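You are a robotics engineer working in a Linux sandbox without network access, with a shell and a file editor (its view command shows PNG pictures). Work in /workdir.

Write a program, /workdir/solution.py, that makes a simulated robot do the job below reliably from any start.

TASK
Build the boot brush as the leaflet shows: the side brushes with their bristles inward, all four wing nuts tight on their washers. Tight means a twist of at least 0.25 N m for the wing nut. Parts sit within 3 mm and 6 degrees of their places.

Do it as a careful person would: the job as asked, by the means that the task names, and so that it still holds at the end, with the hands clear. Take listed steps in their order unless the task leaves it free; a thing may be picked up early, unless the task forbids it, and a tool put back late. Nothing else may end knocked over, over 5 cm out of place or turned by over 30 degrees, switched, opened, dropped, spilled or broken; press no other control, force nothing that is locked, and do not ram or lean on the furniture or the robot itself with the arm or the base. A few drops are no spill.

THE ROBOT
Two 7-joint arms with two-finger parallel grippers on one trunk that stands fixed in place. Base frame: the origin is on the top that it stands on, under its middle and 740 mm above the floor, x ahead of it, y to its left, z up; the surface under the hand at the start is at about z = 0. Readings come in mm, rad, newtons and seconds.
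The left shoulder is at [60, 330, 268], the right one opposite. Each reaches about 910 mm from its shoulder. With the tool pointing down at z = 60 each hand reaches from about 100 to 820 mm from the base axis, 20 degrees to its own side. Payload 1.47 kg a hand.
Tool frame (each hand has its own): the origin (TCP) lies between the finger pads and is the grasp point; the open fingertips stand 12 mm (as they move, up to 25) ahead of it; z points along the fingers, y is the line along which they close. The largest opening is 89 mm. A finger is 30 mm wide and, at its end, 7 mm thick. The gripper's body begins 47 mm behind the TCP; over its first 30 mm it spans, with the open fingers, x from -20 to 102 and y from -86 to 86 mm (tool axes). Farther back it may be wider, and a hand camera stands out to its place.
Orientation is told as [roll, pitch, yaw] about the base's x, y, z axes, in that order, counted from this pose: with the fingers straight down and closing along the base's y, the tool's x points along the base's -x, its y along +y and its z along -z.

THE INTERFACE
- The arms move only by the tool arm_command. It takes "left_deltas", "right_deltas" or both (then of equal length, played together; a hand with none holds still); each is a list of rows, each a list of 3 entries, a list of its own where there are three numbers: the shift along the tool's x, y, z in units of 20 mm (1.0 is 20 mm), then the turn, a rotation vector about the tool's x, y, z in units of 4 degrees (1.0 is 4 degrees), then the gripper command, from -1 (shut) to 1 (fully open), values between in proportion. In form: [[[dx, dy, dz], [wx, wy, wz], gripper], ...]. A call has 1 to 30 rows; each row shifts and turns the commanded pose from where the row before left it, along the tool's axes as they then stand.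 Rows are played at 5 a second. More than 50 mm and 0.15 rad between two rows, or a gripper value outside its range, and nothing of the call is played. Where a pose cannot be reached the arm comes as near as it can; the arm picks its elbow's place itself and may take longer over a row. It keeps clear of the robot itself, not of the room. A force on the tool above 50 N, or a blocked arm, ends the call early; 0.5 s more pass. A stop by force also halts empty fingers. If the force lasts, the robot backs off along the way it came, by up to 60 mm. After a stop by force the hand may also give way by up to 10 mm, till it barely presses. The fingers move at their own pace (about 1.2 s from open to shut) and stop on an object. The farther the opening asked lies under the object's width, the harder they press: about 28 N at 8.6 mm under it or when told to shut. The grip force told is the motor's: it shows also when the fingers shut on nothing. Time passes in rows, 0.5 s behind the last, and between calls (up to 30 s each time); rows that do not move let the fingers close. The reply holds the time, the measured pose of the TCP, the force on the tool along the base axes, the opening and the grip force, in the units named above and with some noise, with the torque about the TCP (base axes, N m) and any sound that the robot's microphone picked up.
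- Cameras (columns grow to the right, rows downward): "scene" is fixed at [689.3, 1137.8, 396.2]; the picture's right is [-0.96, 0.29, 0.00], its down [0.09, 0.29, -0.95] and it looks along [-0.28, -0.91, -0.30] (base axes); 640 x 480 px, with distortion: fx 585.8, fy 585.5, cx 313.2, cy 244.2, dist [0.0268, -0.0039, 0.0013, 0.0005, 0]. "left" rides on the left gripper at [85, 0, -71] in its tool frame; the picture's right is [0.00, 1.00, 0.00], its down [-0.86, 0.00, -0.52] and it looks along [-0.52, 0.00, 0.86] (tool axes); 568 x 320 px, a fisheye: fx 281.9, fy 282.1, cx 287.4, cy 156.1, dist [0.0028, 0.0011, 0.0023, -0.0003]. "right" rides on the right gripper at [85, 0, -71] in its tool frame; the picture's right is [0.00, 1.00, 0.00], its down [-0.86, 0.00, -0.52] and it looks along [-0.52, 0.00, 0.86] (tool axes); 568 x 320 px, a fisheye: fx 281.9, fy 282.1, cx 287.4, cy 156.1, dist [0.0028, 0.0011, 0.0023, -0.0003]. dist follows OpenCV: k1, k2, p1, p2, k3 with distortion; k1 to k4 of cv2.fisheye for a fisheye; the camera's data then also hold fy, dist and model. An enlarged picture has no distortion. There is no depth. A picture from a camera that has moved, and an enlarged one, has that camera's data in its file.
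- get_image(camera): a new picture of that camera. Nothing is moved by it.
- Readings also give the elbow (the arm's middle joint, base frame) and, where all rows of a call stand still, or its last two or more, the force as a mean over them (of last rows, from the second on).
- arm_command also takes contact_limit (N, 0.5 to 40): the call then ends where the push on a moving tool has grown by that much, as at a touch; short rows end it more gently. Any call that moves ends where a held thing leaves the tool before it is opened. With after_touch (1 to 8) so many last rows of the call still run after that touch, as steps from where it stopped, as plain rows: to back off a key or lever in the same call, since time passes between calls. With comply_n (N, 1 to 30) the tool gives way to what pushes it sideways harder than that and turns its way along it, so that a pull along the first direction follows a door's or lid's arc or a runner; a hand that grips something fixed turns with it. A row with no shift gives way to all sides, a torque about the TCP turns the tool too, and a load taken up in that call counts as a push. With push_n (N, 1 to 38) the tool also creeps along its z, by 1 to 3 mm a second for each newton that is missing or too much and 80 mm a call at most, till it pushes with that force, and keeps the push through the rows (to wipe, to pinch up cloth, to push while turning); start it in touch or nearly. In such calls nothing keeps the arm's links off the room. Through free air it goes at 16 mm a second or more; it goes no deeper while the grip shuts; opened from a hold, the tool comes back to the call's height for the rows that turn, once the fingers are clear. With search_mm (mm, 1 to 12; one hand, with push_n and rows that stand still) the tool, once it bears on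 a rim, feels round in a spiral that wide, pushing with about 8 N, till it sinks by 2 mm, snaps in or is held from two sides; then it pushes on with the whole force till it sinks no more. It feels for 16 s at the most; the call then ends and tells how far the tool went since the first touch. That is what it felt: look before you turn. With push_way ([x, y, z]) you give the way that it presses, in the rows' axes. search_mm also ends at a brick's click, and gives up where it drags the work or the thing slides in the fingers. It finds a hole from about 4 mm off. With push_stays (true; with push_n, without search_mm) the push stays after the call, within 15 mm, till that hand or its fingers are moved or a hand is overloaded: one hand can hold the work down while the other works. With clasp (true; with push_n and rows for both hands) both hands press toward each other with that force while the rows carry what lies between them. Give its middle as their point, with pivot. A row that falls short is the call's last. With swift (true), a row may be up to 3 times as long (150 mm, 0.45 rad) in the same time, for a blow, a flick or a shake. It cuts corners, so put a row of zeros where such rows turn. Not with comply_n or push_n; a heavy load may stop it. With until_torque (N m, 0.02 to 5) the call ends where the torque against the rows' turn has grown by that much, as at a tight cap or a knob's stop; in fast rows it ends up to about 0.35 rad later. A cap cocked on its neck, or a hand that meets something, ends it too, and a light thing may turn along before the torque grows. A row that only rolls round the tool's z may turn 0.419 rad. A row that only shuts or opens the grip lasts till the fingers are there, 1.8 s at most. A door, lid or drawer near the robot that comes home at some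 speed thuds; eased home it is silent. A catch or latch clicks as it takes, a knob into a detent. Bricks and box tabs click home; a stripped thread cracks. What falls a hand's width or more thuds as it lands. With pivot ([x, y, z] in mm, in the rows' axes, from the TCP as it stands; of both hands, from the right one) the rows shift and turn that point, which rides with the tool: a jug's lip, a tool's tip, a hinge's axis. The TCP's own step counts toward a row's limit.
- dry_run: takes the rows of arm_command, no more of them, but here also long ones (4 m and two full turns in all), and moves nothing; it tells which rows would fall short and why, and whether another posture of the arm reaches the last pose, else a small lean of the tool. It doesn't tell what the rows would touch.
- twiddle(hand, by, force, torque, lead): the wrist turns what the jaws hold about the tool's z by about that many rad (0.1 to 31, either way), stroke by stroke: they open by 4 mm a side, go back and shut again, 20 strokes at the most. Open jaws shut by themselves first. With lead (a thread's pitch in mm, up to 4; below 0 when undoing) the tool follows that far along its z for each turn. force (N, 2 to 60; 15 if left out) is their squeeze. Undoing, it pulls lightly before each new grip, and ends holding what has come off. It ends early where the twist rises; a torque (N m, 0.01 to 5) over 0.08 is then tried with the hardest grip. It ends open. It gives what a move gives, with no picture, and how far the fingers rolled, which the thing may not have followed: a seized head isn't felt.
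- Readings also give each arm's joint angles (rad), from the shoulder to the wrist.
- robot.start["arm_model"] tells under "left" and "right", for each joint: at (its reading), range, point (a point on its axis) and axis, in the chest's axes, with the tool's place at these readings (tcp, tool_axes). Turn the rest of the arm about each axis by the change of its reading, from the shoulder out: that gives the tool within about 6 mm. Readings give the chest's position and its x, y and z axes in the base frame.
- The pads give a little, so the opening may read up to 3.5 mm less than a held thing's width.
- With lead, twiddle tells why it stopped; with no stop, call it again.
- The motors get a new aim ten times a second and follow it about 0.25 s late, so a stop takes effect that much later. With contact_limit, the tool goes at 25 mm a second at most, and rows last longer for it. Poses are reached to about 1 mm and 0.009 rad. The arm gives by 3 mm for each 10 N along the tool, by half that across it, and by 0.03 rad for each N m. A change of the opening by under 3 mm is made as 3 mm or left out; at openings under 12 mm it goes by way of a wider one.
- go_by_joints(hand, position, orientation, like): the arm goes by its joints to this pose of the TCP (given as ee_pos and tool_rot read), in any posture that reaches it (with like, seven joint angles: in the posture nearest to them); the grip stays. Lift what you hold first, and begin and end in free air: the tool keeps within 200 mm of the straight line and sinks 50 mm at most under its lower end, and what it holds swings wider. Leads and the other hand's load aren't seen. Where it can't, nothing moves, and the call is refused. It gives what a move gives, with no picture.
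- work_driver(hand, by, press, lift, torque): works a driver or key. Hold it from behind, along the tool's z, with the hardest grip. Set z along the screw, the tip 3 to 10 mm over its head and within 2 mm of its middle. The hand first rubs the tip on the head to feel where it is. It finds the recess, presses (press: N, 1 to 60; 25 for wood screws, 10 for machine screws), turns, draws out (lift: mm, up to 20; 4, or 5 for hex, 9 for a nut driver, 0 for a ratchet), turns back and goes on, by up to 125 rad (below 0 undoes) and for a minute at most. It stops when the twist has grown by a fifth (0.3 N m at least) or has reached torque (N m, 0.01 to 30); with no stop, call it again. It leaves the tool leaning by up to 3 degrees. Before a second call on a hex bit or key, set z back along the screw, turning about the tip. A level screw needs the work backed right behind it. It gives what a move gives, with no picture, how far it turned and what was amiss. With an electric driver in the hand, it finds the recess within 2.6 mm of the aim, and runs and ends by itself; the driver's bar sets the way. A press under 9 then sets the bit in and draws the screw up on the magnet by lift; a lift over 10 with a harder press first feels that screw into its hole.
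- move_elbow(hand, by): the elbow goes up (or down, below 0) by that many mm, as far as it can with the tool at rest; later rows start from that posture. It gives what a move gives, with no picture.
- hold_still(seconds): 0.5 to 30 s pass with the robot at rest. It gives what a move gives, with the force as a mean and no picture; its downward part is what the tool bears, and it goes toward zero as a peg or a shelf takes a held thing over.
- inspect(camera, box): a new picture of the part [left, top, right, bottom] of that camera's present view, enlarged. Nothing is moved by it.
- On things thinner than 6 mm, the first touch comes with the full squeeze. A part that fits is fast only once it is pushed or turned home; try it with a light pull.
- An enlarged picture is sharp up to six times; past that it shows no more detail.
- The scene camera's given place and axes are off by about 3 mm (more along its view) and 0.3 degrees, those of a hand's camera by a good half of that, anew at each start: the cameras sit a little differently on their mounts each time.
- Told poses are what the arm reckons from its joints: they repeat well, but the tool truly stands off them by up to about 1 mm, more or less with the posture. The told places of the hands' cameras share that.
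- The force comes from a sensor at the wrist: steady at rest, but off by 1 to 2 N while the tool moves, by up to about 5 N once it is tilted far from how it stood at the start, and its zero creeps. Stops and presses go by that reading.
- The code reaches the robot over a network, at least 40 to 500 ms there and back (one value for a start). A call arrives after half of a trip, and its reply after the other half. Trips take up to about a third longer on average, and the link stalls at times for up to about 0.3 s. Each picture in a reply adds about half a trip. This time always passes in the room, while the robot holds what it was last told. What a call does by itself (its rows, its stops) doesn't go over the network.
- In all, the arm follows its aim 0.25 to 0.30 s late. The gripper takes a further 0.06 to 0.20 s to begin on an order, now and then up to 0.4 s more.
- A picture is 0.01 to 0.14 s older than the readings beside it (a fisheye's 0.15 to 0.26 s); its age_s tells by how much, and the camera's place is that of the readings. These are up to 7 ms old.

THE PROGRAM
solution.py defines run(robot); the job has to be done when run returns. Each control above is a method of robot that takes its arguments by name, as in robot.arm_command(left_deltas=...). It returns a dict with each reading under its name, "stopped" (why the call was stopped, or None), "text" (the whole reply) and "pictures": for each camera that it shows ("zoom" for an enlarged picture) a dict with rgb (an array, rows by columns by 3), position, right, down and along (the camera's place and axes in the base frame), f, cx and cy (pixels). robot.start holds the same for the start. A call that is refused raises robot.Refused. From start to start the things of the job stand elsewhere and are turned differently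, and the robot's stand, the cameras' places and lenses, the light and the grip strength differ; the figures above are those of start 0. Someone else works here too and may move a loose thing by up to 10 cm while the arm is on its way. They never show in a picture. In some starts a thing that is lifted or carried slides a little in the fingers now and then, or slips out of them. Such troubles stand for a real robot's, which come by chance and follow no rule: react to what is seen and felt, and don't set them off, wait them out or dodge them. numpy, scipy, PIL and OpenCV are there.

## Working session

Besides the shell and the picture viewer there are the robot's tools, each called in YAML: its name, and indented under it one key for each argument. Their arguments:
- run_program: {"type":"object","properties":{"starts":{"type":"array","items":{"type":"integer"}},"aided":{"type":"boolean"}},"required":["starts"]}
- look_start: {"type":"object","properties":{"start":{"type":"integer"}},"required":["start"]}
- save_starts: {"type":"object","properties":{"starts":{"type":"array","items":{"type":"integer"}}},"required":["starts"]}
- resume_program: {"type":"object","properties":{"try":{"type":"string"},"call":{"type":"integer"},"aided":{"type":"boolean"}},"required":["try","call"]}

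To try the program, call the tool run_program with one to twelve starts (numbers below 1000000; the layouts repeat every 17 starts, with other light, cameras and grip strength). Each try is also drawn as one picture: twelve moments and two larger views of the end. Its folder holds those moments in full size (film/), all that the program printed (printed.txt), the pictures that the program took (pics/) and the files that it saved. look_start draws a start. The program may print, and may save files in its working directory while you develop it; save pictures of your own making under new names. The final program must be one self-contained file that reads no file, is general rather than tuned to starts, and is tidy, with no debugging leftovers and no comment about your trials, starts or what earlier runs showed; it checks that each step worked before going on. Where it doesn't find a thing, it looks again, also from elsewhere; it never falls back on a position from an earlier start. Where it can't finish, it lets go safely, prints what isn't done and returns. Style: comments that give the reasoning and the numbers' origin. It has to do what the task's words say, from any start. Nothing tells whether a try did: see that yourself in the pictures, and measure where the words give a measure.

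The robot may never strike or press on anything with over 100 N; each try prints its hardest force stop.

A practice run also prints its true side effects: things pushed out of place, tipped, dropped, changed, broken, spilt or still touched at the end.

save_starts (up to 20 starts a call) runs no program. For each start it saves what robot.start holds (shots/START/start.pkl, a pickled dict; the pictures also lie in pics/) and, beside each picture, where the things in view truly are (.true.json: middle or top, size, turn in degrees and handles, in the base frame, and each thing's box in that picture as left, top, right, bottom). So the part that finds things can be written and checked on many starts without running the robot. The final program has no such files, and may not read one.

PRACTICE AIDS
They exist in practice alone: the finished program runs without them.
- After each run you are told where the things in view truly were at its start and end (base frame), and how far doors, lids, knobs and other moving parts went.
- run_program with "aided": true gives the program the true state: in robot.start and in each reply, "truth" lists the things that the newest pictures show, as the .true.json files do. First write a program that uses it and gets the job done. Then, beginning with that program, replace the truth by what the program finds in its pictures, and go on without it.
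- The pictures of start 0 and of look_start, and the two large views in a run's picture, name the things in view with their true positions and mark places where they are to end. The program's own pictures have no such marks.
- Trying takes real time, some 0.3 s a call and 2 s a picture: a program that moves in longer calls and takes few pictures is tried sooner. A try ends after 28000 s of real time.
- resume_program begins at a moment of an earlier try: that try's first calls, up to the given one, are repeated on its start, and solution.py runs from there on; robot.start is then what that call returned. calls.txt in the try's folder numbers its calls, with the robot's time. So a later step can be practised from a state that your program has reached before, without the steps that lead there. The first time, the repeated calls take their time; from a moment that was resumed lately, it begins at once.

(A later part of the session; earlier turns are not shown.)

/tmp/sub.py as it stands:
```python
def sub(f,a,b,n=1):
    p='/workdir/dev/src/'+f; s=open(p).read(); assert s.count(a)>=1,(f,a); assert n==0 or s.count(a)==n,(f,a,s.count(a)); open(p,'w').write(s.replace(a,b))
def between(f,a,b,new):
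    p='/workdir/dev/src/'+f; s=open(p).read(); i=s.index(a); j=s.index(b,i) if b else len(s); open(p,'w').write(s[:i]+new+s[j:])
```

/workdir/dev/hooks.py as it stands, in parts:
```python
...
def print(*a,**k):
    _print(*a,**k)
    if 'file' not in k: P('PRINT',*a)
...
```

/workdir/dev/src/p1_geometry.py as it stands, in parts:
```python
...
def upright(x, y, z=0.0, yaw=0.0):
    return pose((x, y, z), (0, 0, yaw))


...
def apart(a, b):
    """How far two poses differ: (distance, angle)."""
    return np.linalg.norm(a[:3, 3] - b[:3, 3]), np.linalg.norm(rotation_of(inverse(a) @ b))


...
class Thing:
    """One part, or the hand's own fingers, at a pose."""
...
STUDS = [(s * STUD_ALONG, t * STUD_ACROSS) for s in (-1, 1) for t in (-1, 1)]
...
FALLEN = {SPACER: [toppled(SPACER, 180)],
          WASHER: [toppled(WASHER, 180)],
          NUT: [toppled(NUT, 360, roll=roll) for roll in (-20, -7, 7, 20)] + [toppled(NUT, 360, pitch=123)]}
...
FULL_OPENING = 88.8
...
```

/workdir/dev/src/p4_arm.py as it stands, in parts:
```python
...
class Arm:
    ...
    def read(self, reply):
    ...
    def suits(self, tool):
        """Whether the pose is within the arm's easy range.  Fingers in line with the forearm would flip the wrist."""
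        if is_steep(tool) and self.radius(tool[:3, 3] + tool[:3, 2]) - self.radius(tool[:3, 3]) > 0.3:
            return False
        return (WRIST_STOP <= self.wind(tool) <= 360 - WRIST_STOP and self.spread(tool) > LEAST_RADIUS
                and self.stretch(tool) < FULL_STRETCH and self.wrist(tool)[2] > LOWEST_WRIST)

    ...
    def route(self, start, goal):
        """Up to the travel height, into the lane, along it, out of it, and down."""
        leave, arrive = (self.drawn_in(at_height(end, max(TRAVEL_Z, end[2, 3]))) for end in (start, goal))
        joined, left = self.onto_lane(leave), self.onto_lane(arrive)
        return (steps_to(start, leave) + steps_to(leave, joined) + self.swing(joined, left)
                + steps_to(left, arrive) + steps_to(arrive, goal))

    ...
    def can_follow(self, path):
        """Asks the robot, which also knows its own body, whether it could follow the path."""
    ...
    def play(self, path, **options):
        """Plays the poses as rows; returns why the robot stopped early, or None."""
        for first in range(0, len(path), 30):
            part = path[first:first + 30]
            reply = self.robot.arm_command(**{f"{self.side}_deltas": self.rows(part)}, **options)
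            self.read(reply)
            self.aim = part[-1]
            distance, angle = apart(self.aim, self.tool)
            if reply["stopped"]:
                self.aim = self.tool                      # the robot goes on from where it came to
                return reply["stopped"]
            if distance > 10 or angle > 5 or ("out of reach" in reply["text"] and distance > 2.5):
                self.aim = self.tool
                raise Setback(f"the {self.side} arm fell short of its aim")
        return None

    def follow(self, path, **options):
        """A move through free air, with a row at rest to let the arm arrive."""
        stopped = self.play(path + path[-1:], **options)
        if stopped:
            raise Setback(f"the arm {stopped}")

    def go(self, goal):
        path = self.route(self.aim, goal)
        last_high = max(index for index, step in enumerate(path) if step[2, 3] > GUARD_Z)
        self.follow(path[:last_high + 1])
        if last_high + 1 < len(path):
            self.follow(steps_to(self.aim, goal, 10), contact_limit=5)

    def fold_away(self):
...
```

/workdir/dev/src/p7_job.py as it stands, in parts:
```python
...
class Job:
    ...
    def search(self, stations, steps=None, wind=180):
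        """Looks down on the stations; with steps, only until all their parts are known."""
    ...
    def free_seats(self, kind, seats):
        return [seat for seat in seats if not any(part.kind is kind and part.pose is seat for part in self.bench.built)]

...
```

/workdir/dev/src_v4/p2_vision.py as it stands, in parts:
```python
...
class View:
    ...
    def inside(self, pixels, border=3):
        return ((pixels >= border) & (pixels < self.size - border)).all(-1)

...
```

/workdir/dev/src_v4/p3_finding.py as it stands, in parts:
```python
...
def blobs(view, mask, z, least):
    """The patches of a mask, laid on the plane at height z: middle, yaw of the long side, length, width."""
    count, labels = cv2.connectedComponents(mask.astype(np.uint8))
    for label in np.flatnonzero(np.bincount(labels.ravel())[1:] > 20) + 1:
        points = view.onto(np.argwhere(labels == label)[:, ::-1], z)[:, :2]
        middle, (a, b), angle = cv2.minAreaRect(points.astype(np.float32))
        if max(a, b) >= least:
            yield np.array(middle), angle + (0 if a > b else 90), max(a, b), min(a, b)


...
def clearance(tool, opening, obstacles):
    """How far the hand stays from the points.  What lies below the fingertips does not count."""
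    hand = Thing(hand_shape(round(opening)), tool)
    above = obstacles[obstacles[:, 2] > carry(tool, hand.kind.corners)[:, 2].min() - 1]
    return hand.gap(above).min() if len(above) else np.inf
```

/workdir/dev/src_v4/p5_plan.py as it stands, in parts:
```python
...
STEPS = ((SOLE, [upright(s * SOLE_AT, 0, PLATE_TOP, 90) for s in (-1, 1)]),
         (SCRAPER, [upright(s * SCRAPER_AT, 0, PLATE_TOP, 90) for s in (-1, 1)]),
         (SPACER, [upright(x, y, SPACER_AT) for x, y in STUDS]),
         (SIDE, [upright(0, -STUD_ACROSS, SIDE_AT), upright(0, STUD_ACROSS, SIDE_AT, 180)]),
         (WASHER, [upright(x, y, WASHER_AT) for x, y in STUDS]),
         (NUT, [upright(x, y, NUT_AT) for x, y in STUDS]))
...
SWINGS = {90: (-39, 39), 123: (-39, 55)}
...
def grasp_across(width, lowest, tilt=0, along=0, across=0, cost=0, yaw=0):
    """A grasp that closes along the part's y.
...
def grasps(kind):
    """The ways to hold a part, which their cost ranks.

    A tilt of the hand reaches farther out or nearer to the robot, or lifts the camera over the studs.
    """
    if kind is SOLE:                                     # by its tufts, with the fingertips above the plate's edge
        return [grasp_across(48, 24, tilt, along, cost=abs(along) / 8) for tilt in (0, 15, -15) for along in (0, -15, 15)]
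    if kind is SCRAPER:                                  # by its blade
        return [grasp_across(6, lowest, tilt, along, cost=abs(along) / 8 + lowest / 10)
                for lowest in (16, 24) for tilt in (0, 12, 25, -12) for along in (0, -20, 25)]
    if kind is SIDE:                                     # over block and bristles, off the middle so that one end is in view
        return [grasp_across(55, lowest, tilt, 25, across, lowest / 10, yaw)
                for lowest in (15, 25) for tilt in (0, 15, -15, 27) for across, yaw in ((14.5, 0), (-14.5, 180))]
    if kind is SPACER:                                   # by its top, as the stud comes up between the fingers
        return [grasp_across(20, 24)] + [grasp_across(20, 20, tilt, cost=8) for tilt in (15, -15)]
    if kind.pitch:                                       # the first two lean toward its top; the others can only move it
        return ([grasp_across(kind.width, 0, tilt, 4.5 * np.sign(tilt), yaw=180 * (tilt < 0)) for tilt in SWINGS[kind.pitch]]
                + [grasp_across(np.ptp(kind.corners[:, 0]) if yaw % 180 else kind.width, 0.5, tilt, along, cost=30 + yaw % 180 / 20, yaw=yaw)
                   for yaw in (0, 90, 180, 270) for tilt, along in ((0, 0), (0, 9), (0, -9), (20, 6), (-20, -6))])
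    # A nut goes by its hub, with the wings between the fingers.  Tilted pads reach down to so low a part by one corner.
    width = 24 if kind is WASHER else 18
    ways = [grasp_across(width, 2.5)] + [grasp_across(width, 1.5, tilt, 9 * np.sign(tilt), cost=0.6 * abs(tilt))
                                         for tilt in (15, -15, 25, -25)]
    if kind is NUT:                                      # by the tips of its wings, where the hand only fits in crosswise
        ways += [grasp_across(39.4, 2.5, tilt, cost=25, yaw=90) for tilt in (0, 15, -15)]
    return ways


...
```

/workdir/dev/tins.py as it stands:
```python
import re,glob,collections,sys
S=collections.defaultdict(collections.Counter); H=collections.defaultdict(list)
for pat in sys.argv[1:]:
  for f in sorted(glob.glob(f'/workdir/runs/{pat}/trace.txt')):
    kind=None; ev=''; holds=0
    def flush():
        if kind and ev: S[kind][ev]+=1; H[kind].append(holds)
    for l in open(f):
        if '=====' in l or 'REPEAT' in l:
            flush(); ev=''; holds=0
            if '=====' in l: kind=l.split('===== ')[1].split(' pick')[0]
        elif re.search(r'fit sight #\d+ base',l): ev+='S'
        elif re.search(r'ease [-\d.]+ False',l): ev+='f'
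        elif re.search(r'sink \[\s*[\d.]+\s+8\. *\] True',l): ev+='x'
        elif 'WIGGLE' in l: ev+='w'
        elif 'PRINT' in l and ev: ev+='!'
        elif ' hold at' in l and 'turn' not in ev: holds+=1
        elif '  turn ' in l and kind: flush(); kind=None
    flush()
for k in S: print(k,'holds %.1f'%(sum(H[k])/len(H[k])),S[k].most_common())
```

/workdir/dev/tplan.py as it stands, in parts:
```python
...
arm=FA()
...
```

run_program:
  starts: [55,57,62,63,49]

```text
start 55: the program ran to its end; ended at 2009 s after 1156 calls; force stops 0; side effects: none; picture: runs/036_start55/film.png
truly, at the start (base frame, mm): boot brush base middle [383.0, 227.0, 66.0], turned -134.0 degrees; sole brush middle [471.0, 430.0, 22.0], turned -114.0 degrees; mud scraper middle [568.0, 449.0, 20.0], turned -134.0 degrees; side brush middle [731.0, 261.0, 25.0], turned 19.0 degrees; sole brush middle [238.0, 114.0, 22.0], turned -136.0 degrees; mud scraper middle [186.0, 64.0, 20.0], turned -132.0 degrees; side brush middle [357.0, -43.0, 25.0], turned 39.0 degrees; green spacer middle [592.0, 271.0, 18.0], turned -159.0 degrees; thick washer middle [575.0, 580.0, 4.0], turned -113.0 degrees; green spacer middle [648.0, 389.0, 18.0], turned -152.0 degrees; thick washer middle [645.0, 515.0, 4.0], turned -160.0 degrees; green spacer middle [313.0, 47.0, 18.0], turned -132.0 degrees; thick washer middle [137.0, 219.0, 4.0], turned -129.0 degrees; green spacer middle [257.0, -6.0, 18.0], turned -135.0 degrees; thick washer middle [92.0, 64.0, 4.0], turned -107.0 degrees; wing nut middle [654.0, 462.0, 11.0], turned -120.0 degrees
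truly, at the end (base frame, mm): boot brush base middle [383.0, 227.0, 66.0], turned -134.0 degrees; sole brush middle [358.0, 201.0, 44.0], turned -135.0 degrees; mud scraper middle [313.0, 155.0, 42.0], turned -134.0 degrees; side brush middle [439.0, 173.0, 83.0], turned 46.0 degrees; sole brush middle [408.0, 252.0, 44.0], turned 46.0 degrees; mud scraper middle [453.0, 298.0, 42.0], turned -134.0 degrees; side brush middle [327.0, 281.0, 83.0], turned -134.0 degrees; green spacer middle [383.0, 359.0, 40.0], turned -110.0 degrees; thick washer middle [383.0, 94.0, 112.0], turned -173.0 degrees; green spacer middle [515.0, 230.0, 40.0], turned 167.0 degrees; thick washer middle [250.0, 224.0, 112.0], turned -160.0 degrees; green spacer middle [382.0, 94.0, 40.0], turned -125.0 degrees; thick washer middle [516.0, 230.0, 112.0], turned -99.0 degrees; green spacer middle [250.0, 224.0, 40.0], turned -114.0 degrees; thick washer middle [384.0, 360.0, 112.0], turned 13.0 degrees; wing nut middle [382.0, 95.0, 127.0], turned 80.0 degrees
Trying again: the sole brush is not seen in the hand as it was taken.
Trying again: the left arm fell short of its aim.
The boot brush is built and its wing nuts are tight.

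start 57: the program ran to its end; ended at 1904 s after 1082 calls; force stops 0; side effects: none; picture: runs/036_start57/film.png
truly, at the start (base frame, mm): boot brush base middle [373.0, 255.0, 66.0], turned -131.0 degrees; sole brush middle [504.0, 412.0, 22.0], turned -140.0 degrees; mud scraper middle [541.0, 484.0, 20.0], turned -137.0 degrees; side brush middle [734.0, 287.0, 25.0], turned 37.0 degrees; sole brush middle [237.0, 111.0, 22.0], turned -130.0 degrees; mud scraper middle [156.0, 90.0, 20.0], turned -135.0 degrees; side brush middle [375.0, -28.0, 25.0], turned 52.0 degrees; green spacer middle [559.0, 221.0, 18.0], turned -119.0 degrees; thick washer middle [463.0, 580.0, 4.0], turned -148.0 degrees; green spacer middle [626.0, 301.0, 18.0], turned -145.0 degrees; thick washer middle [531.0, 558.0, 4.0], turned -118.0 degrees; green spacer middle [341.0, 43.0, 18.0], turned -140.0 degrees; thick washer middle [45.0, 121.0, 4.0], turned -112.0 degrees; green spacer middle [299.0, 23.0, 18.0], turned -127.0 degrees; thick washer middle [157.0, -34.0, 4.0], turned -130.0 degrees; wing nut middle [657.0, 439.0, 11.0], turned -150.0 degrees
truly, at the end (base frame, mm): boot brush base middle [373.0, 255.0, 66.0], turned -131.0 degrees; sole brush middle [350.0, 228.0, 44.0], turned -131.0 degrees; mud scraper middle [308.0, 179.0, 42.0], turned -130.0 degrees; side brush middle [432.0, 204.0, 83.0], turned 49.0 degrees; sole brush middle [397.0, 283.0, 44.0], turned -131.0 degrees; mud scraper middle [438.0, 330.0, 42.0], turned -131.0 degrees; side brush middle [314.0, 306.0, 83.0], turned -131.0 degrees; green spacer middle [366.0, 387.0, 40.0], turned -57.0 degrees; thick washer middle [241.0, 244.0, 112.0], turned 155.0 degrees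; green spacer middle [505.0, 267.0, 40.0], turned 178.0 degrees; thick washer middle [381.0, 122.0, 112.0], turned -172.0 degrees; green spacer middle [380.0, 123.0, 40.0], turned -162.0 degrees; thick washer middle [505.0, 266.0, 112.0], turned -63.0 degrees; green spacer middle [241.0, 243.0, 40.0], turned -110.0 degrees; thick washer middle [366.0, 387.0, 112.0], turned -81.0 degrees; wing nut middle [366.0, 387.0, 127.0], turned 177.0 degrees
The boot brush is built and its wing nuts are tight.

start 62: the program ran to its end; ended at 2164 s after 1100 calls; force stops 0; side effects: none; picture: runs/036_start62/film.png
truly, at the start (base frame, mm): boot brush base middle [394.0, 241.0, 66.0], turned -136.0 degrees; sole brush middle [517.0, 392.0, 22.0], turned -144.0 degrees; mud scraper middle [554.0, 466.0, 20.0], turned -140.0 degrees; side brush middle [634.0, 219.0, 25.0], turned 48.0 degrees; sole brush middle [196.0, 142.0, 22.0], turned -132.0 degrees; mud scraper middle [146.0, 100.0, 20.0], turned -137.0 degrees; side brush middle [388.0, -27.0, 25.0], turned 39.0 degrees; green spacer middle [597.0, 321.0, 18.0], turned -153.0 degrees; thick washer middle [542.0, 575.0, 4.0], turned -141.0 degrees; green spacer middle [643.0, 387.0, 18.0], turned -143.0 degrees; thick washer middle [461.0, 517.0, 4.0], turned -127.0 degrees; green spacer middle [321.0, 35.0, 18.0], turned -132.0 degrees; thick washer middle [122.0, 217.0, 4.0], turned -124.0 degrees; green spacer middle [282.0, -12.0, 18.0], turned -106.0 degrees; thick washer middle [128.0, 0.0, 4.0], turned -138.0 degrees; wing nut middle [728.0, 366.0, 11.0], turned -134.0 degrees
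truly, at the end (base frame, mm): boot brush base middle [395.0, 241.0, 66.0], turned -136.0 degrees; sole brush middle [369.0, 216.0, 44.0], turned -136.0 degrees; mud scraper middle [323.0, 171.0, 42.0], turned -136.0 degrees; side brush middle [450.0, 185.0, 83.0], turned 44.0 degrees; sole brush middle [421.0, 266.0, 44.0], turned -136.0 degrees; mud scraper middle [467.0, 311.0, 42.0], turned -135.0 degrees; side brush middle [340.0, 296.0, 83.0], turned -136.0 degrees; green spacer middle [398.0, 372.0, 40.0], turned -93.0 degrees; thick washer middle [392.0, 108.0, 112.0], turned 157.0 degrees; green spacer middle [527.0, 241.0, 40.0], turned 172.0 degrees; thick washer middle [262.0, 241.0, 112.0], turned 172.0 degrees; green spacer middle [391.0, 108.0, 40.0], turned -127.0 degrees; thick washer middle [398.0, 373.0, 112.0], turned -37.0 degrees; green spacer middle [262.0, 240.0, 40.0], turned -84.0 degrees; thick washer middle [527.0, 241.0, 112.0], turned -108.0 degrees; wing nut middle [527.0, 242.0, 127.0], turned -105.0 degrees
The boot brush is built and its wing nuts are tight.

start 63: the program ran to its end; ended at 2174 s after 1175 calls; force stops 0; side effects: none; picture: runs/036_start63/film.png
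truly, at the start (base frame, mm): boot brush base middle [395.0, 249.0, 66.0], turned -139.0 degrees; sole brush middle [507.0, 423.0, 22.0], turned -130.0 degrees; mud scraper middle [586.0, 449.0, 20.0], turned -136.0 degrees; side brush middle [690.0, 314.0, 25.0], turned 45.0 degrees; sole brush middle [194.0, 167.0, 22.0], turned -139.0 degrees; mud scraper middle [184.0, 62.0, 20.0], turned -137.0 degrees; side brush middle [372.0, -86.0, 25.0], turned 72.0 degrees; green spacer middle [595.0, 202.0, 18.0], turned -101.0 degrees; thick washer middle [494.0, 554.0, 4.0], turned -116.0 degrees; green spacer middle [607.0, 341.0, 18.0], turned -115.0 degrees; thick washer middle [625.0, 509.0, 4.0], turned -146.0 degrees; green spacer middle [284.0, 73.0, 18.0], turned -162.0 degrees; thick washer middle [70.0, 165.0, 4.0], turned -105.0 degrees; green spacer middle [319.0, 42.0, 18.0], turned -107.0 degrees; thick washer middle [102.0, 20.0, 4.0], turned -138.0 degrees; wing nut middle [691.0, 467.0, 11.0], turned -145.0 degrees
truly, at the end (base frame, mm): boot brush base middle [395.0, 249.0, 66.0], turned -139.0 degrees; sole brush middle [368.0, 226.0, 44.0], turned -139.0 degrees; mud scraper middle [320.0, 183.0, 42.0], turned -139.0 degrees; side brush middle [344.0, 307.0, 83.0], turned -139.0 degrees; sole brush middle [423.0, 272.0, 44.0], turned -140.0 degrees; mud scraper middle [471.0, 314.0, 42.0], turned -139.0 degrees; side brush middle [446.0, 189.0, 83.0], turned 41.0 degrees; green spacer middle [527.0, 241.0, 40.0], turned 1.0 degrees; thick washer middle [262.0, 257.0, 112.0], turned -179.0 degrees; green spacer middle [407.0, 380.0, 40.0], turned -86.0 degrees; thick washer middle [384.0, 116.0, 112.0], turned 165.0 degrees; green spacer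 middle [263.0, 256.0, 40.0], turned -154.0 degrees; thick washer middle [528.0, 240.0, 112.0], turned -80.0 degrees; green spacer middle [383.0, 117.0, 40.0], turned -111.0 degrees; thick washer middle [407.0, 381.0, 112.0], turned -67.0 degrees; wing nut middle [407.0, 380.0, 127.0], turned 165.0 degrees
Trying again: the fingers did not close on the spacer.
The boot brush is built and its wing nuts are tight.

start 49: the program ran to its end; ended at 2126 s after 1254 calls; force stops 0; side effects: none; picture: runs/036_start49/film.png
truly, at the start (base frame, mm): boot brush base middle [396.0, 259.0, 66.0], turned -131.0 degrees; sole brush middle [474.0, 446.0, 22.0], turned -138.0 degrees; mud scraper middle [574.0, 443.0, 20.0], turned -142.0 degrees; side brush middle [608.0, 235.0, 25.0], turned 43.0 degrees; sole brush middle [214.0, 140.0, 22.0], turned -130.0 degrees; mud scraper middle [193.0, 64.0, 20.0], turned -136.0 degrees; side brush middle [299.0, -70.0, 25.0], turned 44.0 degrees; green spacer middle [571.0, 335.0, 18.0], turned -126.0 degrees; thick washer middle [456.0, 547.0, 4.0], turned -128.0 degrees; green spacer middle [628.0, 343.0, 18.0], turned -141.0 degrees; thick washer middle [500.0, 509.0, 4.0], turned -96.0 degrees; green spacer middle [406.0, 41.0, 18.0], turned -140.0 degrees; thick washer middle [102.0, 172.0, 4.0], turned -148.0 degrees; green spacer middle [312.0, 25.0, 18.0], turned -150.0 degrees; thick washer middle [125.0, 69.0, 4.0], turned -134.0 degrees; wing nut middle [551.0, 379.0, 11.0], turned -149.0 degrees
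truly, at the end (base frame, mm): boot brush base middle [396.0, 259.0, 66.0], turned -131.0 degrees; sole brush middle [420.0, 285.0, 44.0], turned -131.0 degrees; mud scraper middle [462.0, 334.0, 42.0], turned -132.0 degrees; side brush middle [454.0, 207.0, 83.0], turned 49.0 degrees; sole brush middle [372.0, 232.0, 44.0], turned -131.0 degrees; mud scraper middle [330.0, 184.0, 42.0], turned -131.0 degrees; side brush middle [338.0, 311.0, 83.0], turned -131.0 degrees; green spacer middle [403.0, 127.0, 40.0], turned -169.0 degrees; thick washer middle [263.0, 249.0, 112.0], turned 174.0 degrees; green spacer middle [389.0, 391.0, 40.0], turned -68.0 degrees; thick washer middle [403.0, 126.0, 112.0], turned -135.0 degrees; green spacer middle [528.0, 270.0, 40.0], turned 80.0 degrees; thick washer middle [528.0, 269.0, 112.0], turned -99.0 degrees; green spacer middle [264.0, 249.0, 40.0], turned -159.0 degrees; thick washer middle [389.0, 391.0, 112.0], turned -27.0 degrees; wing nut middle [402.0, 127.0, 127.0], turned 69.0 degrees
Trying again: the arm stopped in row 5 (left hand): the held thing left the tool; the commanded pose is now the measured one.
Trying again: the arm stopped in row 5 (left hand): the held thing left the tool; the commanded pose is now the measured one.
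The boot brush is built and its wing nuts are tight.
```

```bash
cd /workdir; python3 dev/tins.py '036_*'; grep -B12 -A8 "fell short" runs/036_start55/trace.txt | cut -c1-220
```

```text
sole brush holds 7.4 [('S', 10)]
scraper holds 7.6 [('S', 10)]
spacer holds 14.2 [('S', 14), ('SwwwfS', 3), ('Swxw', 1), ('Swwwx', 1), ('Swww', 1)]
side brush holds 15.0 [('S', 10)]
washer holds 10.1 [('S', 15), ('Sw', 3), ('Sww', 2)]
wing nut holds 15.8 [('S', 7), ('Sww', 6), ('Sw', 3), ('SwwwfS', 2), ('Swww', 1), ('SwwwfSwww', 1)]
[358 599s]     hold at [250.2 223.4 179.7] e [0.18 2.84 0.71] [-0.69 -0.35  0.32] F [-0.1 -0.1 -0.5] T [ 0.01 -0.01  0.  ] op 19.1
[359 600s]     hold at [250.2 223.5 178.6] e [0.13 2.79 0.61] [-0.69 -0.35  0.31] F [-0.1  0.  -0.4] T [0. 0. 0.] op 19.1
[360 602s]     hold at [250.1 223.6 177.5] e [0.02 2.82 0.54] [-0.69 -0.35  0.29] F [ 0.   0.  -0.4] T [0.01 0.01 0.01] op 19.1
[361 603s]     hold at [250.2 223.3 176.6] e [0.32 3.02 0.27] [-0.69 -0.35  0.29] F [-0.1  0.  -0.3] T [ 0.   -0.01  0.  ] op 19.1
[362 604s]     hold at [250.  223.3 175.5] e [0.21 3.19 0.23] [-0.69 -0.35  0.27] F [ 0.   0.1 -0.3] T [-0.01  0.    0.01] op 19.1
[362 604s]   ease 7.5 True
[363 608s]   sink [81.3  8. ] False at [250.4 222.9  94.7] e [ 0.78  3.19 -0.27] [-0.8  -0.24  0.16] F [2.3 4.2 1.4] T [ 0.06 -0.04  0.  ] op 19.1
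[364 610s]   sink [3.5 3.  0.8] False at [250.3 223.   91.3] e [ 0.64  3.19 -0.37] [-0.8  -0.24  0.16] F [2.6 3.8 1.3] T [ 0.06 -0.06  0.01] op 19.1
[368 615s]   fit seen_at #47 base [-0.26 -0.28  0.  ] [ 0.    0.   -0.05] 1.00 [0.51 0.97]
[368 615s]   fit on_seat #47 spacer [ 0.2   0.57 -0.36] [-0.18  0.08  0.  ] 0.95 [0.92 0.31]
[368 615s]   seen_at spacer [ 0.2   0.57 -0.36] [-0.18  0.08  0.  ]
[371 615s] ===== side brush pick [745. 266.  42.] wind 204 tilt 27 worth 55.0 g [14.94 14.5  41.55] 4.875 0 seat [  0. -92.] wind 246 worth 10.0
[373 626s] PRINT Trying again: the left arm fell short of its aim.
[380 637s]   fit find_base #48 base [2.03 0.3  0.  ] [0.   0.   1.97] 1.00 [0.64 0.98]
[380 637s]   base [382.34 226.75] 45.7
[380 637s]   note #48 []
[383 646s]   note #49 [('wing nut', 566, 338, 0.59)]
[386 646s] ===== side brush pick [338. -60.  37.] wind 93 tilt 0 worth 9.9 g [-25.    14.5   37.16] 1.5 0 seat [ 0. 92.] wind 232 worth 10.0
[390 661s]   note #50 [('wing nut', 566, 338, 0.59)]
[392 672s]   sink [42.2  4. ] False at [336.8 -57.9  86.4] e [-0.39  1.45 -1.4 ] [0.11 0.11 0.09] F [-0.2  0.  -0.1] T [-0.01 -0.03 -0.01] op 66.7
[395 676s]   settled [-0.26  0.01 -0.3 ] [0.11 0.11 0.09]
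```

```bash
cd /workdir; grep -v "hold at" runs/036_start55/trace.txt | awk '/===== spacer/{c++} c>=1' | sed -n '1,85p' | cut -c1-175
```

```text
[203 348s] ===== spacer pick [314.  47.  49.] wind 180 tilt 0 worth 10.0 g [ 0.   0.  49.3] 0.0 0 seat [-95. -92.] wind 172 worth 2.7
[206 357s]   note #31 []
[208 363s]   sink [68.3  4. ] False at [312.6  47.5  71.2] e [-0.33  0.12 -0.2 ] [ 0.    0.   -0.12] F [ 0.3 -0.3  0.1] T [0.04 0.04 0.02] op 32.0
[209 364s]   settled [-0.11  0.18 -0.4 ] [ 0.    0.   -0.17]
[210 366s]   sink [21.7  4. ] False at [313.   46.9  49.6] e [ 0.39  0.22 -0.3 ] [ 0.    0.   -0.17] F [ 0.2 -0.3 -0.1] T [0.04 0.02 0.01] op 32.0
[211 368s]   grip 19.9 [ 0.2 -0.4  0. ]
[212 368s]   fit in_hand #32 spacer [0.5  0.02 0.  ] [ 0.  0. -0.] 1.00 [0.97 0.8 ]
[213 370s]   taken [-0.96  0.02 49.7 ] at [312.9  47.1 110. ] e [ 0.17  0.16 -0.7 ] [ 0.    0.   -0.12] F [ 0.4 -0.1 -0.5] T [0.01 0.05 0.  ] op 19.9 J [ 1.03 -0.11 -0.2   2.5
[213 370s] ERR 0.0
[215 372s]   fit in_hand #33 spacer [ 0.06 -0.24  0.  ] [-0.  0.  0.] 1.00 [0.98 0.34]
[215 372s]   fit sight #33 base [0.05 0.98 0.  ] [ 0.   -0.   -0.15] 0.99 [0.58 0.66]
[215 372s]   fit sight #33 stud [-0.06 -0.77 -0.  ] [ 0. -0. -0.] 0.98 [0.41 0.  ]
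[219 377s]   settled [ 0.26  0.11 -0.  ] [0.17 0.17 0.31]
[220 378s]   ease from
[227 387s]   ease 7.0 True
[228 391s]   sink [80.7  8. ] False at [382.6  94.4  95.7] e [ 0.52  0.05 -0.8 ] [ 0.01 -0.15  0.09] F [ 0.2 -0.1 -0.2] T [0.02 0.03 0.01] op 19.9
[229 393s]   sink [4.  3.  0.8] False at [382.9  94.5  92. ] e [ 0.66 -0.23 -1.1 ] [ 0.01 -0.15  0.09] F [ 0.2  0.  -0.1] T [-0.01  0.02  0.01] op 19.9
[233 398s]   fit seen_at #34 base [-0.38  0.74  0.  ] [0.   0.   0.07] 0.93 [0.55 0.64]
[233 398s]   fit on_seat #34 spacer [-0.12 -1.02  0.59] [-0.31  0.02  0.  ] 0.96 [0.9 0. ]
[233 398s]   seen_at spacer [-0.12 -1.02  0.59] [-0.31  0.02  0.  ]
[236 398s] ===== spacer pick [648. 389.  49.] wind 175 tilt 0 worth 10.0 g [ 0.   0.  49.3] 0.0 0 seat [ 95. -92.] wind 148 worth 2.7
[239 408s]   note #35 []
[241 417s]   sink [68.3  4. ] False at [647.5 389.2  70.6] e [-0.04  0.26  0.4 ] [-0.11 -0.11 -0.1 ] F [ 0.1 -0.1  0. ] T [0.02 0.02 0.01] op 32.0
[242 418s]   settled [0.16 0.36 0.  ] [-0.11 -0.11 -0.1 ]
[243 420s]   sink [21.7  4. ] False at [648.1 388.8  48.9] e [0.55 0.67 0.4 ] [-0.11 -0.11 -0.1 ] F [ 0.2 -0.1  0.1] T [0.02 0.02 0.01] op 32.0
[244 422s]   grip 19.5 [ 0.1 -0.2  0.3]
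[245 422s]   fit in_hand #36 spacer [ 0.32 -0.04  0.  ] [ 0.  0. -0.] 1.00 [0.98 0.91]
[246 424s]   taken [-0.77 -0.04 49.  ] at [647.6 388.9 109.1] e [0.06 0.56 0.2 ] [-0.11 -0.11 -0.1 ] F [ 0.2 -0.1 -0.4] T [0.01 0.03 0.  ] op 19.5 J [ 0.44  0.63 -0.67  1.66  
[246 424s] ERR 0.0
[248 429s]   fit in_hand #37 spacer [0.1  0.14 0.  ] [ 0.  0. -0.] 1.00 [0.98 0.35]
[248 429s]   fit sight #37 base [-0.26  0.35  0.  ] [ 0.   -0.    0.03] 0.93 [0.58 0.67]
[248 429s]   fit sight #37 stud [-0.08 -0.07 -0.  ] [ 0. -0. -0.] 0.98 [0.48 0.  ]
[252 433s]   settled [-0.2   0.65 -0.2 ] [-0.11 -0.11  0.09]
[253 435s]   ease from
[260 444s]   ease 7.2 True
[261 448s]   sink [81.7  8. ] False at [515.  230.1  93.5] e [ 1.1   0.16 -0.3 ] [ 0.03 -0.13 -0.07] F [ 0.3 -0.2 -0.3] T [0.02 0.05 0.02] op 19.5
[262 450s]   sink [2.5 3.  0.8] False at [515.  230.2  92. ] e [ 1.04  0.09 -1.3 ] [ 0.03 -0.13 -0.07] F [ 0.2 -0.1 -0.2] T [0.02 0.03 0.01] op 19.5
[266 455s]   fit seen_at #38 base [-0.18 -0.2   0.  ] [ 0.   -0.   -0.03] 0.93 [0.55 0.67]
[266 455s]   fit on_seat #38 spacer [-0.74 -0.38  0.5 ] [-0.35  0.14 -0.  ] 0.95 [0.87 0.  ]
[266 455s]   seen_at spacer [-0.74 -0.38  0.5 ] [-0.35  0.14 -0.  ]
[269 455s] ===== spacer pick [591. 271.  49.] wind 185 tilt 0 worth 10.0 g [ 0.   0.  49.3] 0.0 0 seat [95. 92.] wind 221 worth 2.7
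[272 464s]   note #39 []
[274 471s]   sink [68.3  4. ] False at [591.9 269.7  71.1] e [ 0.41  1.29 -0.1 ] [-0.11 -0.17 -0.12] F [ 0.  -0.2 -0.3] T [ 0.02 -0.01  0.01] op 31.6
[277 474s]   settled [-0.44 -0.08 -0.3 ] [-0.12  0.29  0.28]
[278 476s]   sink [21.7  4. ] False at [591.4 270.8  49.8] e [ 0.35  1.18 -0.64] [-0.12  0.05  0.02] F [ 0.  -0.1 -0.2] T [0.01 0.   0.  ] op 31.6
[279 478s]   grip 19.9 [ 0.   0.  -0.2]
[280 478s]   fit in_hand #40 spacer [0.42 0.   0.  ] [ 0.  0. -0.] 0.99 [0.98 0.9 ]
[281 480s]   taken [-0.54  0.   49.7 ] at [591.2 270.6 109.7] e [ 0.15  1.39 -0.54] [-0.   -0.36  0.02] F [ 0.1 -0.2 -0.5] T [0.04 0.02 0.  ] op 19.9 J [ 0.7   0.43 -0.65  1.9
[281 480s] ERR 0.0
[283 484s]   fit in_hand #41 spacer [0.06 0.03 0.  ] [-0.  0. -0.] 1.00 [0.97 0.34]
[283 484s]   fit sight #41 base [-0.23 -0.24  0.  ] [-0.    0.    0.05] 1.00 [0.58 0.75]
[283 484s]   fit sight #41 stud [-0.14  0.06 -0.  ] [-0. -0. -0.] 1.00 [0.88 0.  ]
[287 489s]   settled [-0.52 -0.2   0.2 ] [ 0.11 -0.11  0.1 ]
[288 491s]   ease from
[294 498s]   ease 6.8 True
[295 502s]   sink [82.1  8. ] False at [383.6 359.1  95.3] e [-0.59  1.86 -1.3 ] [ 0.16 -0.16 -0.24] F [-0.1 -0.2 -0.1] T [ 0.02 -0.01  0.01] op 19.9
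[296 504s]   sink [3.6 3.  0.8] False at [383.5 359.3  91.6] e [-0.52  1.65 -1.2 ] [ 0.16 -0.27 -0.24] F [ 0.  -0.4 -0.2] T [0.06 0.   0.  ] op 19.9
[300 509s]   fit seen_at #42 base [-0.2  -0.18 -0.  ] [ 0.  0. -0.] 0.98 [0.56 0.85]
[300 509s]   fit on_seat #42 spacer [-0.23 -0.64  0.55] [-0.06 -0.24  0.01] 0.95 [0.9  0.06]
[300 509s]   seen_at spacer [-0.23 -0.64  0.55] [-0.06 -0.24  0.01]
[303 509s] ===== spacer pick [257.  -6.  49.] wind 180 tilt -0 worth 10.0 g [ 0.   0.  49.3] 0.0 0 seat [-95.  92.] wind 165 worth 2.3
[306 519s]   note #43 []
[308 527s]   sink [68.3  4. ] False at [258.6  -8.   73.7] e [ 2.31 -0.19 -2.7 ] [-0.11 -0.11 -0.  ] F [-0.1 -0.1 -0.3] T [ 0.02 -0.02  0.  ] op 32.0
[311 530s]   settled [ 0.94  0.18 -0.4 ] [-0.11 -0.11 -0.  ]
[312 532s]   sink [21.7  4. ] False at [256.9  -6.1  49.1] e [ 1.93  0.31 -1.97] [-0.28 -0.28 -0.01] F [ 0.  -0.1 -0.2] T [0.01 0.01 0.01] op 32.0
[313 534s]   grip 19.1 [-0.1 -0.4  0.6]
[314 534s]   fit in_hand #44 spacer [ 0.38 -0.04  0.  ] [ 0.  0. -0.] 1.00 [0.98 0.97]
[315 536s]   taken [-0.56 -0.04 49.8 ] at [257.2  -6.3 109.7] e [ 2.25  0.15 -2.57] [-0.05 -0.1  -0.12] F [ 0.   0.  -0.5] T [0.01 0.   0.  ] op 19.1 J [ 1.23 -0.08 -0.18  2.5
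[315 536s] ERR 3.5
[317 540s]   fit in_hand #45 spacer [ 0.06 -0.12 -0.  ] [0. 0. 0.] 1.00 [0.97 0.79]
[317 540s]   fit sight #45 base [-0.28 -0.39  0.  ] [ 0.    0.   -0.08] 1.00 [0.5  0.96]
[317 540s]   fit sight #45 stud [ 0.07  0.32 -0.  ] [-0.  0. -0.] 1.00 [0.85 0.61]
[321 545s]   settled [0.34 0.36 0.  ] [-0.11  0.11 -0.14]
[322 546s]   ease from
[331 559s]   WIGGLE 1.2 at [249.8 218.9 180.9] e [ 2.39  0.81 -4.04] [-0.05  0.16 -0.01] F [ 0.4 -0.2  2.5] T [ 0.   -0.04 -0.02] op 19.1
[337 568s]   WIGGLE 1.7 at [249.7 219.2 180.9] e [ 2.16  0.72 -3.56] [ 0.07  0.16 -0.11] F [0.6 0.2 2.7] T [ 0.05 -0.06 -0.01] op 19.1
[342 576s]    stop: stopped in row 8 (left hand): the force on the tool changed by as much []
[343 577s]   WIGGLE 2.2 at [246.9 219.1 180.5] e [ 0.13  1.98 -0.03] [-0.74 -0.11  0.  ] F [0.9 0.5 2.8] T [ 0.04 -0.05  0.  ] op 19.1
[348 583s]   ease 7.0 False
[349 589s]   sink [-45.  10.   2.] False at [246.7 218.9 224.8] e [0.41 2.27 0.24] [-0.86 -0.23 -0.07] F [-0.2 -0.1 -0.5] T [ 0.02 -0.02  0.01] op 19.1
[350 589s]   fit in_hand #46 spacer [-0.41 -0.08 -0.  ] [-0. -0.  0.] 1.00 [0.97 0.77]
[350 589s]   fit sight #46 base [-0.24 -0.09  0.  ] [ 0.    0.   -0.05] 1.00 [0.51 0.96]
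[350 589s]   fit sight #46 stud [ 0.09  0.36 -0.  ] [-0.  0. -0.] 1.00 [0.87 0.62]
[354 594s]   settled [-0.4  -0.07 -0.5 ] [ 0.11 -0.11  0.3 ]
[355 595s]   ease from
```

```bash
cd /workdir; python3 - <<'E'
import re,glob,numpy as np
for f in sorted(glob.glob('/workdir/runs/03[126]_*/trace.txt')):
    E=[]
    for l in open(f):
        m=re.search(r'(sink|taken).* e \[(.*?)\] \[(.*?)\]',l)
        if m: E.append((np.linalg.norm(np.array(m[2].split(),float)),np.linalg.norm(np.array(m[3].split(),float))))
    E=np.array(E); print(f.split('/')[3],np.sort(E[:,0])[-4:].round(1),E[:,1].max().round(2))
E
```

```text
031_start29 [3.7 3.8 3.8 4.4] 0.86
031_start31 [3.7 4.  4.2 4.3] 0.82
031_start43 [5.1 5.2 5.3 5.8] 0.86
031_start44 [2.8 2.8 3.  3.1] 0.63
031_start47 [2.9 4.5 4.6 4.9] 0.84
031_start49 [3.5 3.6 3.7 3.8] 0.73
031_start50 [3.1 3.8 3.9 3.9] 0.74
031_start52 [3.1 3.2 3.2 3.4] 0.86
032_start51 [3.5 3.6 4.  4.1] 0.9
032_start53 [4.3 4.7 4.7 4.8] 0.8
032_start54 [2.9 2.9 3.2 3.3] 0.71
032_start55 [3.3 3.5 3.7 4.1] 0.65
032_start56 [3.  5.2 5.3 5.6] 0.81
032_start57 [3.5 5.  5.2 5.3] 0.8
032_start58 [4.6 4.9 5.3 5.3] 0.83
032_start59 [3.5 3.7 4.  4.3] 0.97
032_start62 [3.8 3.9 4.  4. ] 0.8
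032_start63 [3.7 4.  4.  4.1] 0.63
032_start65 [3.6 3.7 4.1 4.4] 0.7
032_start66 [3.6 3.7 4.3 4.4] 0.78
036_start49 [2.5 3.2 3.5 3.8] 0.76
036_start55 [3.3 3.4 3.6 3.6] 0.89
036_start57 [2.9 3.1 3.2 3.2] 0.6
036_start62 [4.2 5.5 5.7 6. ] 1.0
036_start63 [3.7 3.9 3.9 3.9] 0.92
```

```bash
cd /workdir; python3 - <<'E'
exec(open('/tmp/sub.py').read())
sub('p4_arm.py','''        self.follow(path[:last_high + 1])
''','''        self.follow(path[:last_high + 1])
        if apart(self.aim, self.tool)[0] > 2:             # rows go along the tool's axes, so a slight lean adds up on a long way
            self.aim = self.tool
''')
sub('p4_arm.py','if distance > 10 or angle > 5','if distance > 15 or angle > 5')
sub('p4_arm.py','''    def go(self, goal):
''','''    def go(self, goal):
        """A move to anywhere, above the things on the table."""
''')
E
cat dev/src/p*.py > /tmp/final.py; python3 - <<'E'
import ast,re,collections
s=open('/tmp/final.py').read(); t=ast.parse(s)
used=collections.Counter()
for n in ast.walk(t):
    if isinstance(n,ast.Name) and isinstance(n.ctx,ast.Load): used[n.id]+=1
    if isinstance(n,ast.Attribute) and isinstance(n.ctx,ast.Load): used[n.attr]+=1
for n in ast.walk(t):
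    if isinstance(n,(ast.FunctionDef,ast.ClassDef)) and not used[n.name] and not n.name.startswith('__'): print('unused def',n.name)
    if isinstance(n,ast.Attribute) and isinstance(n.ctx,ast.Store) and not used[n.attr]: print('unused attr',n.attr)
    if isinstance(n,ast.FunctionDef):
        st={x.id for x in ast.walk(n) if isinstance(x,ast.Name) and isinstance(x.ctx,ast.Store)}|{a.arg for a in n.args.args}
        ld={x.id for x in ast.walk(n) if isinstance(x,ast.Name) and isinstance(x.ctx,ast.Load)}
        if st-ld-{'_','self'}: print('unused local',n.name,st-ld-{'_','self'})
for n in t.body:
    if isinstance(n,ast.Assign):
        for x in ast.walk(n.targets[0]):
            if isinstance(x,ast.Name) and not used[x.id]: print('unused const',x.id)
for i,l in enumerate(s.split('\n'),1):
    if len(l)>128: print(i,len(l),l)
print(len(s.split('\n')), re.findall(r'.*\b(?:open\(|pickle|truth|trial|debug|start \d|earlier).*',s))
E
```

```text
unused local blobs {'count'}
96 130         axes = [np.linspace(low, high, int((high - low) // 4) + 2) for low, high in zip(self.corners.min(0), self.corners.max(0))]
621 129         shifts = (0,) if length < 50 else (-length / 2 + 18, length / 2 - 18) if length < 100 else ()      # it may touch another
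623 129             things = [Thing(fallen, upright(*at, 0, along) @ upright(shift, 0, 0, yaw)) for yaw in range(0, fallen.symmetry, 20)]
656 131         match = cv2.filter2D(bare.astype(float), -1, around / around.sum() - inside / inside.sum(), borderType=cv2.BORDER_CONSTANT)
916 129         if apart(self.aim, self.tool)[0] > 2:             # rows go along the tool's axes, so a slight lean adds up on a long way
1096 141                 + [grasp_across(np.ptp(kind.corners[:, 0]) if yaw % 180 else kind.width, 0.5, tilt, along, cost=30 + yaw % 180 / 20, yaw=yaw)
1311 132             if arm.suits(goal) and clearance(goal, FULL_OPENING, self.bench.room) > 20 and arm.can_follow(arm.route(arm.aim, goal)):
1512 133         """Puts the held part over its pins or studs.  If it does not go on where it is seen to fit, places beside that are tried."""
1687 136         missing = [f"{len(self.free_seats(kind, seats))} x {kind.name} to fit" for kind, seats in STEPS if self.free_seats(kind, seats)]
1702 ['                trials = np.vstack([move, move + random.normal(size=(600, len(x))) * width * shrink])', '                index = np.clip((trials @ rate.T).round().astype(int) + taps // 2, 0, taps - 1)', '                score = soft[rows, index].mean(1) - 0.002 * ((trials + x / spread) ** 2).sum(1)', '                move = trials[np.argmax(score)]']
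```

```bash
cd /workdir; python3 - <<'E'
exec(open('/tmp/sub.py').read())
sub('p1_geometry.py','''        axes = [np.linspace(low, high, int((high - low) // 4) + 2) for low, high in zip(self.corners.min(0), self.corners.max(0))]
''','''        spans = zip(self.corners.min(0), self.corners.max(0))
        axes = [np.linspace(low, high, int((high - low) // 4) + 2) for low, high in spans]
''')
sub('p2_vision.py','trials','options',0)
sub('p3_finding.py','    count, labels = cv2.connectedComponents(mask.astype(np.uint8))','    labels = cv2.connectedComponents(mask.astype(np.uint8))[1]')
sub('p3_finding.py','''        shifts = (0,) if length < 50 else (-length / 2 + 18, length / 2 - 18) if length < 100 else ()      # it may touch another
        for fallen, shift in itertools.product(FALLEN[kind], shifts):
            things = [Thing(fallen, upright(*at, 0, along) @ upright(shift, 0, 0, yaw)) for yaw in range(0, fallen.symmetry, 20)]
''','''        # A long patch may be two parts that touch.
        shifts = (0,) if length < 50 else (-length / 2 + 18, length / 2 - 18) if length < 100 else ()
        for fallen, shift in itertools.product(FALLEN[kind], shifts):
            middle = upright(*at, 0, along) @ upright(shift, 0)
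            things = [Thing(fallen, middle @ upright(0, 0, 0, yaw)) for yaw in range(0, fallen.symmetry, 20)]
''')
sub('p3_finding.py','''        match = cv2.filter2D(bare.astype(float), -1, around / around.sum() - inside / inside.sum(), borderType=cv2.BORDER_CONSTANT)
''','''        pattern = around / around.sum() - inside / inside.sum()
        match = cv2.filter2D(bare.astype(float), -1, pattern, borderType=cv2.BORDER_CONSTANT)
''')
sub('p4_arm.py','''        if apart(self.aim, self.tool)[0] > 2:             # rows go along the tool's axes, so a slight lean adds up on a long way
''','''        # Rows go along the tool's axes, so a slight lean adds up on a long way.
        if apart(self.aim, self.tool)[0] > 2:
''')
between('p5_plan.py','    if kind.pitch:                                       # the first two','    # A nut goes by its hub','''    if kind.pitch:                                       # the first two lean toward its top; the others can only move it
        ways = [grasp_across(kind.width, 0, tilt, 4.5 * np.sign(tilt), yaw=180 * (tilt < 0)) for tilt in SWINGS[kind.pitch]]
        for yaw in (0, 90, 180, 270):
            width = np.ptp(kind.corners[:, 0]) if yaw % 180 else kind.width
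            ways += [grasp_across(width, 0.5, tilt, along, cost=30 + yaw % 180 / 20, yaw=yaw)
                     for tilt, along in ((0, 0), (0, 9), (0, -9), (20, 6), (-20, -6))]
        return ways
''')
sub('p7_job.py','''            if arm.suits(goal) and clearance(goal, FULL_OPENING, self.bench.room) > 20 and arm.can_follow(arm.route(arm.aim, goal)):
''','''            if (arm.suits(goal) and clearance(goal, FULL_OPENING, self.bench.room) > 20
                    and arm.can_follow(arm.route(arm.aim, goal))):
''')
sub('p7_job.py','"""Puts the held part over its pins or studs.  If it does not go on where it is seen to fit, places beside that are tried."""','"""Puts the held part over its pins or studs: where it is seen to fit, or failing that a little beside it."""')
sub('p7_job.py','''        missing = [f"{len(self.free_seats(kind, seats))} x {kind.name} to fit" for kind, seats in STEPS if self.free_seats(kind, seats)]
        return missing + ([f"{len(STUDS) - self.tight} x wing nut to tighten"] if self.tight < len(STUDS) else [])
''','''        tasks = [(len(self.free_seats(kind, seats)), f"{kind.name} to fit") for kind, seats in STEPS]
        tasks.append((len(STUDS) - self.tight, "wing nut to tighten"))
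        return [f"{count} x {task}" for count, task in tasks if count]
''')
E
cat dev/src/p*.py > solution.py; python3 -m py_compile solution.py && md5sum solution.py; timeout 500 python3 dev/tplan.py 'range(3)' | tail -8; head -30 dev/tfall.py
```

```text
13e8a8fcfd3d2740d62e04dd0bc20311  solution.py
0 6s sol r290 t-0 x0 z47 w191/157 10/10 | sol r484 t-0 x0 z47 w126/147 10/7 | scr r521 t12 x5 z43 w124/167 10/10 | scr r217 t12 x5 z43 w31/139 9/10 | was r175 t-15 x2 z30 w182/205 10/10
1 6s sol r293 t-0 x0 z47 w190/156 10/10 | sol r425 t-0 x0 z47 w125/146 10/7 | scr r287 t12 x5 z43 w195/167 10/10 | scr r515 t12 x5 z43 w120/139 10/10 | was r220 t0 x0 z28 w185/205 5/10
2 6s sol r285 t0 x0 z47 w177/146 10/10 | sol r457 t-0 x0 z47 w126/137 10/7 | scr r527 t12 x5 z43 w122/129 10/10 | scr r248 t-0 x20 z41 w208/155 10/10 | was r178 t-15 x2 z30 w181/154 10/10
exec(open('/workdir/dev/dv.py').read())
import time
from collections import Counter
class FA(Arm):
    def __init__(s): s.side='left'; s.lane=LANE; s.shoulder=np.array([60,330,268.])
arm=FA(); rng=np.random.default_rng(1); C=Counter()
for s in eval(sys.argv[1]):
    B=bench_of(s); t0=time.time(); out=[]
    for kind,seats in STEPS:
        if kind in FALLEN:
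            for fk in FALLEN[kind][-2:]:
                ends=list(clearings(B,arm,fk))
                for t in B.of_kind(kind):
                    B.loose.remove(t)
                    for _ in range(3):
                        f=Thing(fk,upright(*t.pose[:2,3]+rng.normal(size=2)*12,0,rng.uniform(0,360)))
                        if not stands_free(f,B.things()): continue
                        B.loose.append(f); pr=best_pair(list(picks(B,arm,fk)),ends); B.loose.remove(f)
                        C[fk.name[7:],fk.pitch,pr and (pr[0].grasp.tilt if pr[0].grasp.cost<20 else "move")]+=1
                        if not pr: out.append(f'!{fk.name[7:10]} r{arm.radius(f.pose[:3,3]):.0f}')
                    B.loose.append(t)
                e=max(ends,key=lambda e:e.worth,default=None); out.append(f'[{len(ends)} {e and e.target[:2].round()} w{e and round(arm.wind(e.tool))}]')
        B.loose=[t for t in B.loose if t.kind is not kind]; B.built+=[Thing(kind,x) for x in seats]
    print(s,len(B.spots),f'{time.time()-t0:.0f}s',*out,flush=True)
print(sorted(C.items(),key=str))
```

```bash
cd /workdir; python3 - <<'E'
import glob,numpy as np
A={};B={}
exec(''.join(open(f).read() for f in sorted(glob.glob('dev/src_v4/p*.py'))),A); exec(open('solution.py').read(),B)
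for ka,kb in zip(sum(A['FALLEN'].values(),[]),sum(B['FALLEN'].values(),[])):
    ga,gb=A['grasps'](ka),B['grasps'](kb)
    print(ka.name,len(ga)==len(gb) and all(np.allclose(a.tool,b.tool) and a[1:]==b[1:] for a,b in zip(ga,gb)))
E
grep -c "dev hooks" solution.py; tail -18 solution.py
```

```text
fallen spacer True
fallen washer True
fallen wing nut True
fallen wing nut True
fallen wing nut True
fallen wing nut True
fallen wing nut True
0

    def left_to_do(self):
        tasks = [(len(self.free_seats(kind, seats)), f"{kind.name} to fit") for kind, seats in STEPS]
        tasks.append((len(STUDS) - self.tight, "wing nut to tighten"))
        return [f"{count} x {task}" for count, task in tasks if count]


def run(robot):
    job = Job(robot)
    for stage in (job.build, job.withdraw):
        try:
            stage()
        except (Setback, robot.Refused) as trouble:
            print(f"Stopped: {trouble}.")
    undone = job.left_to_do()
    print("Not done: " + ", ".join(undone) + "." if undone else "The boot brush is built and its wing nuts are tight.")
```

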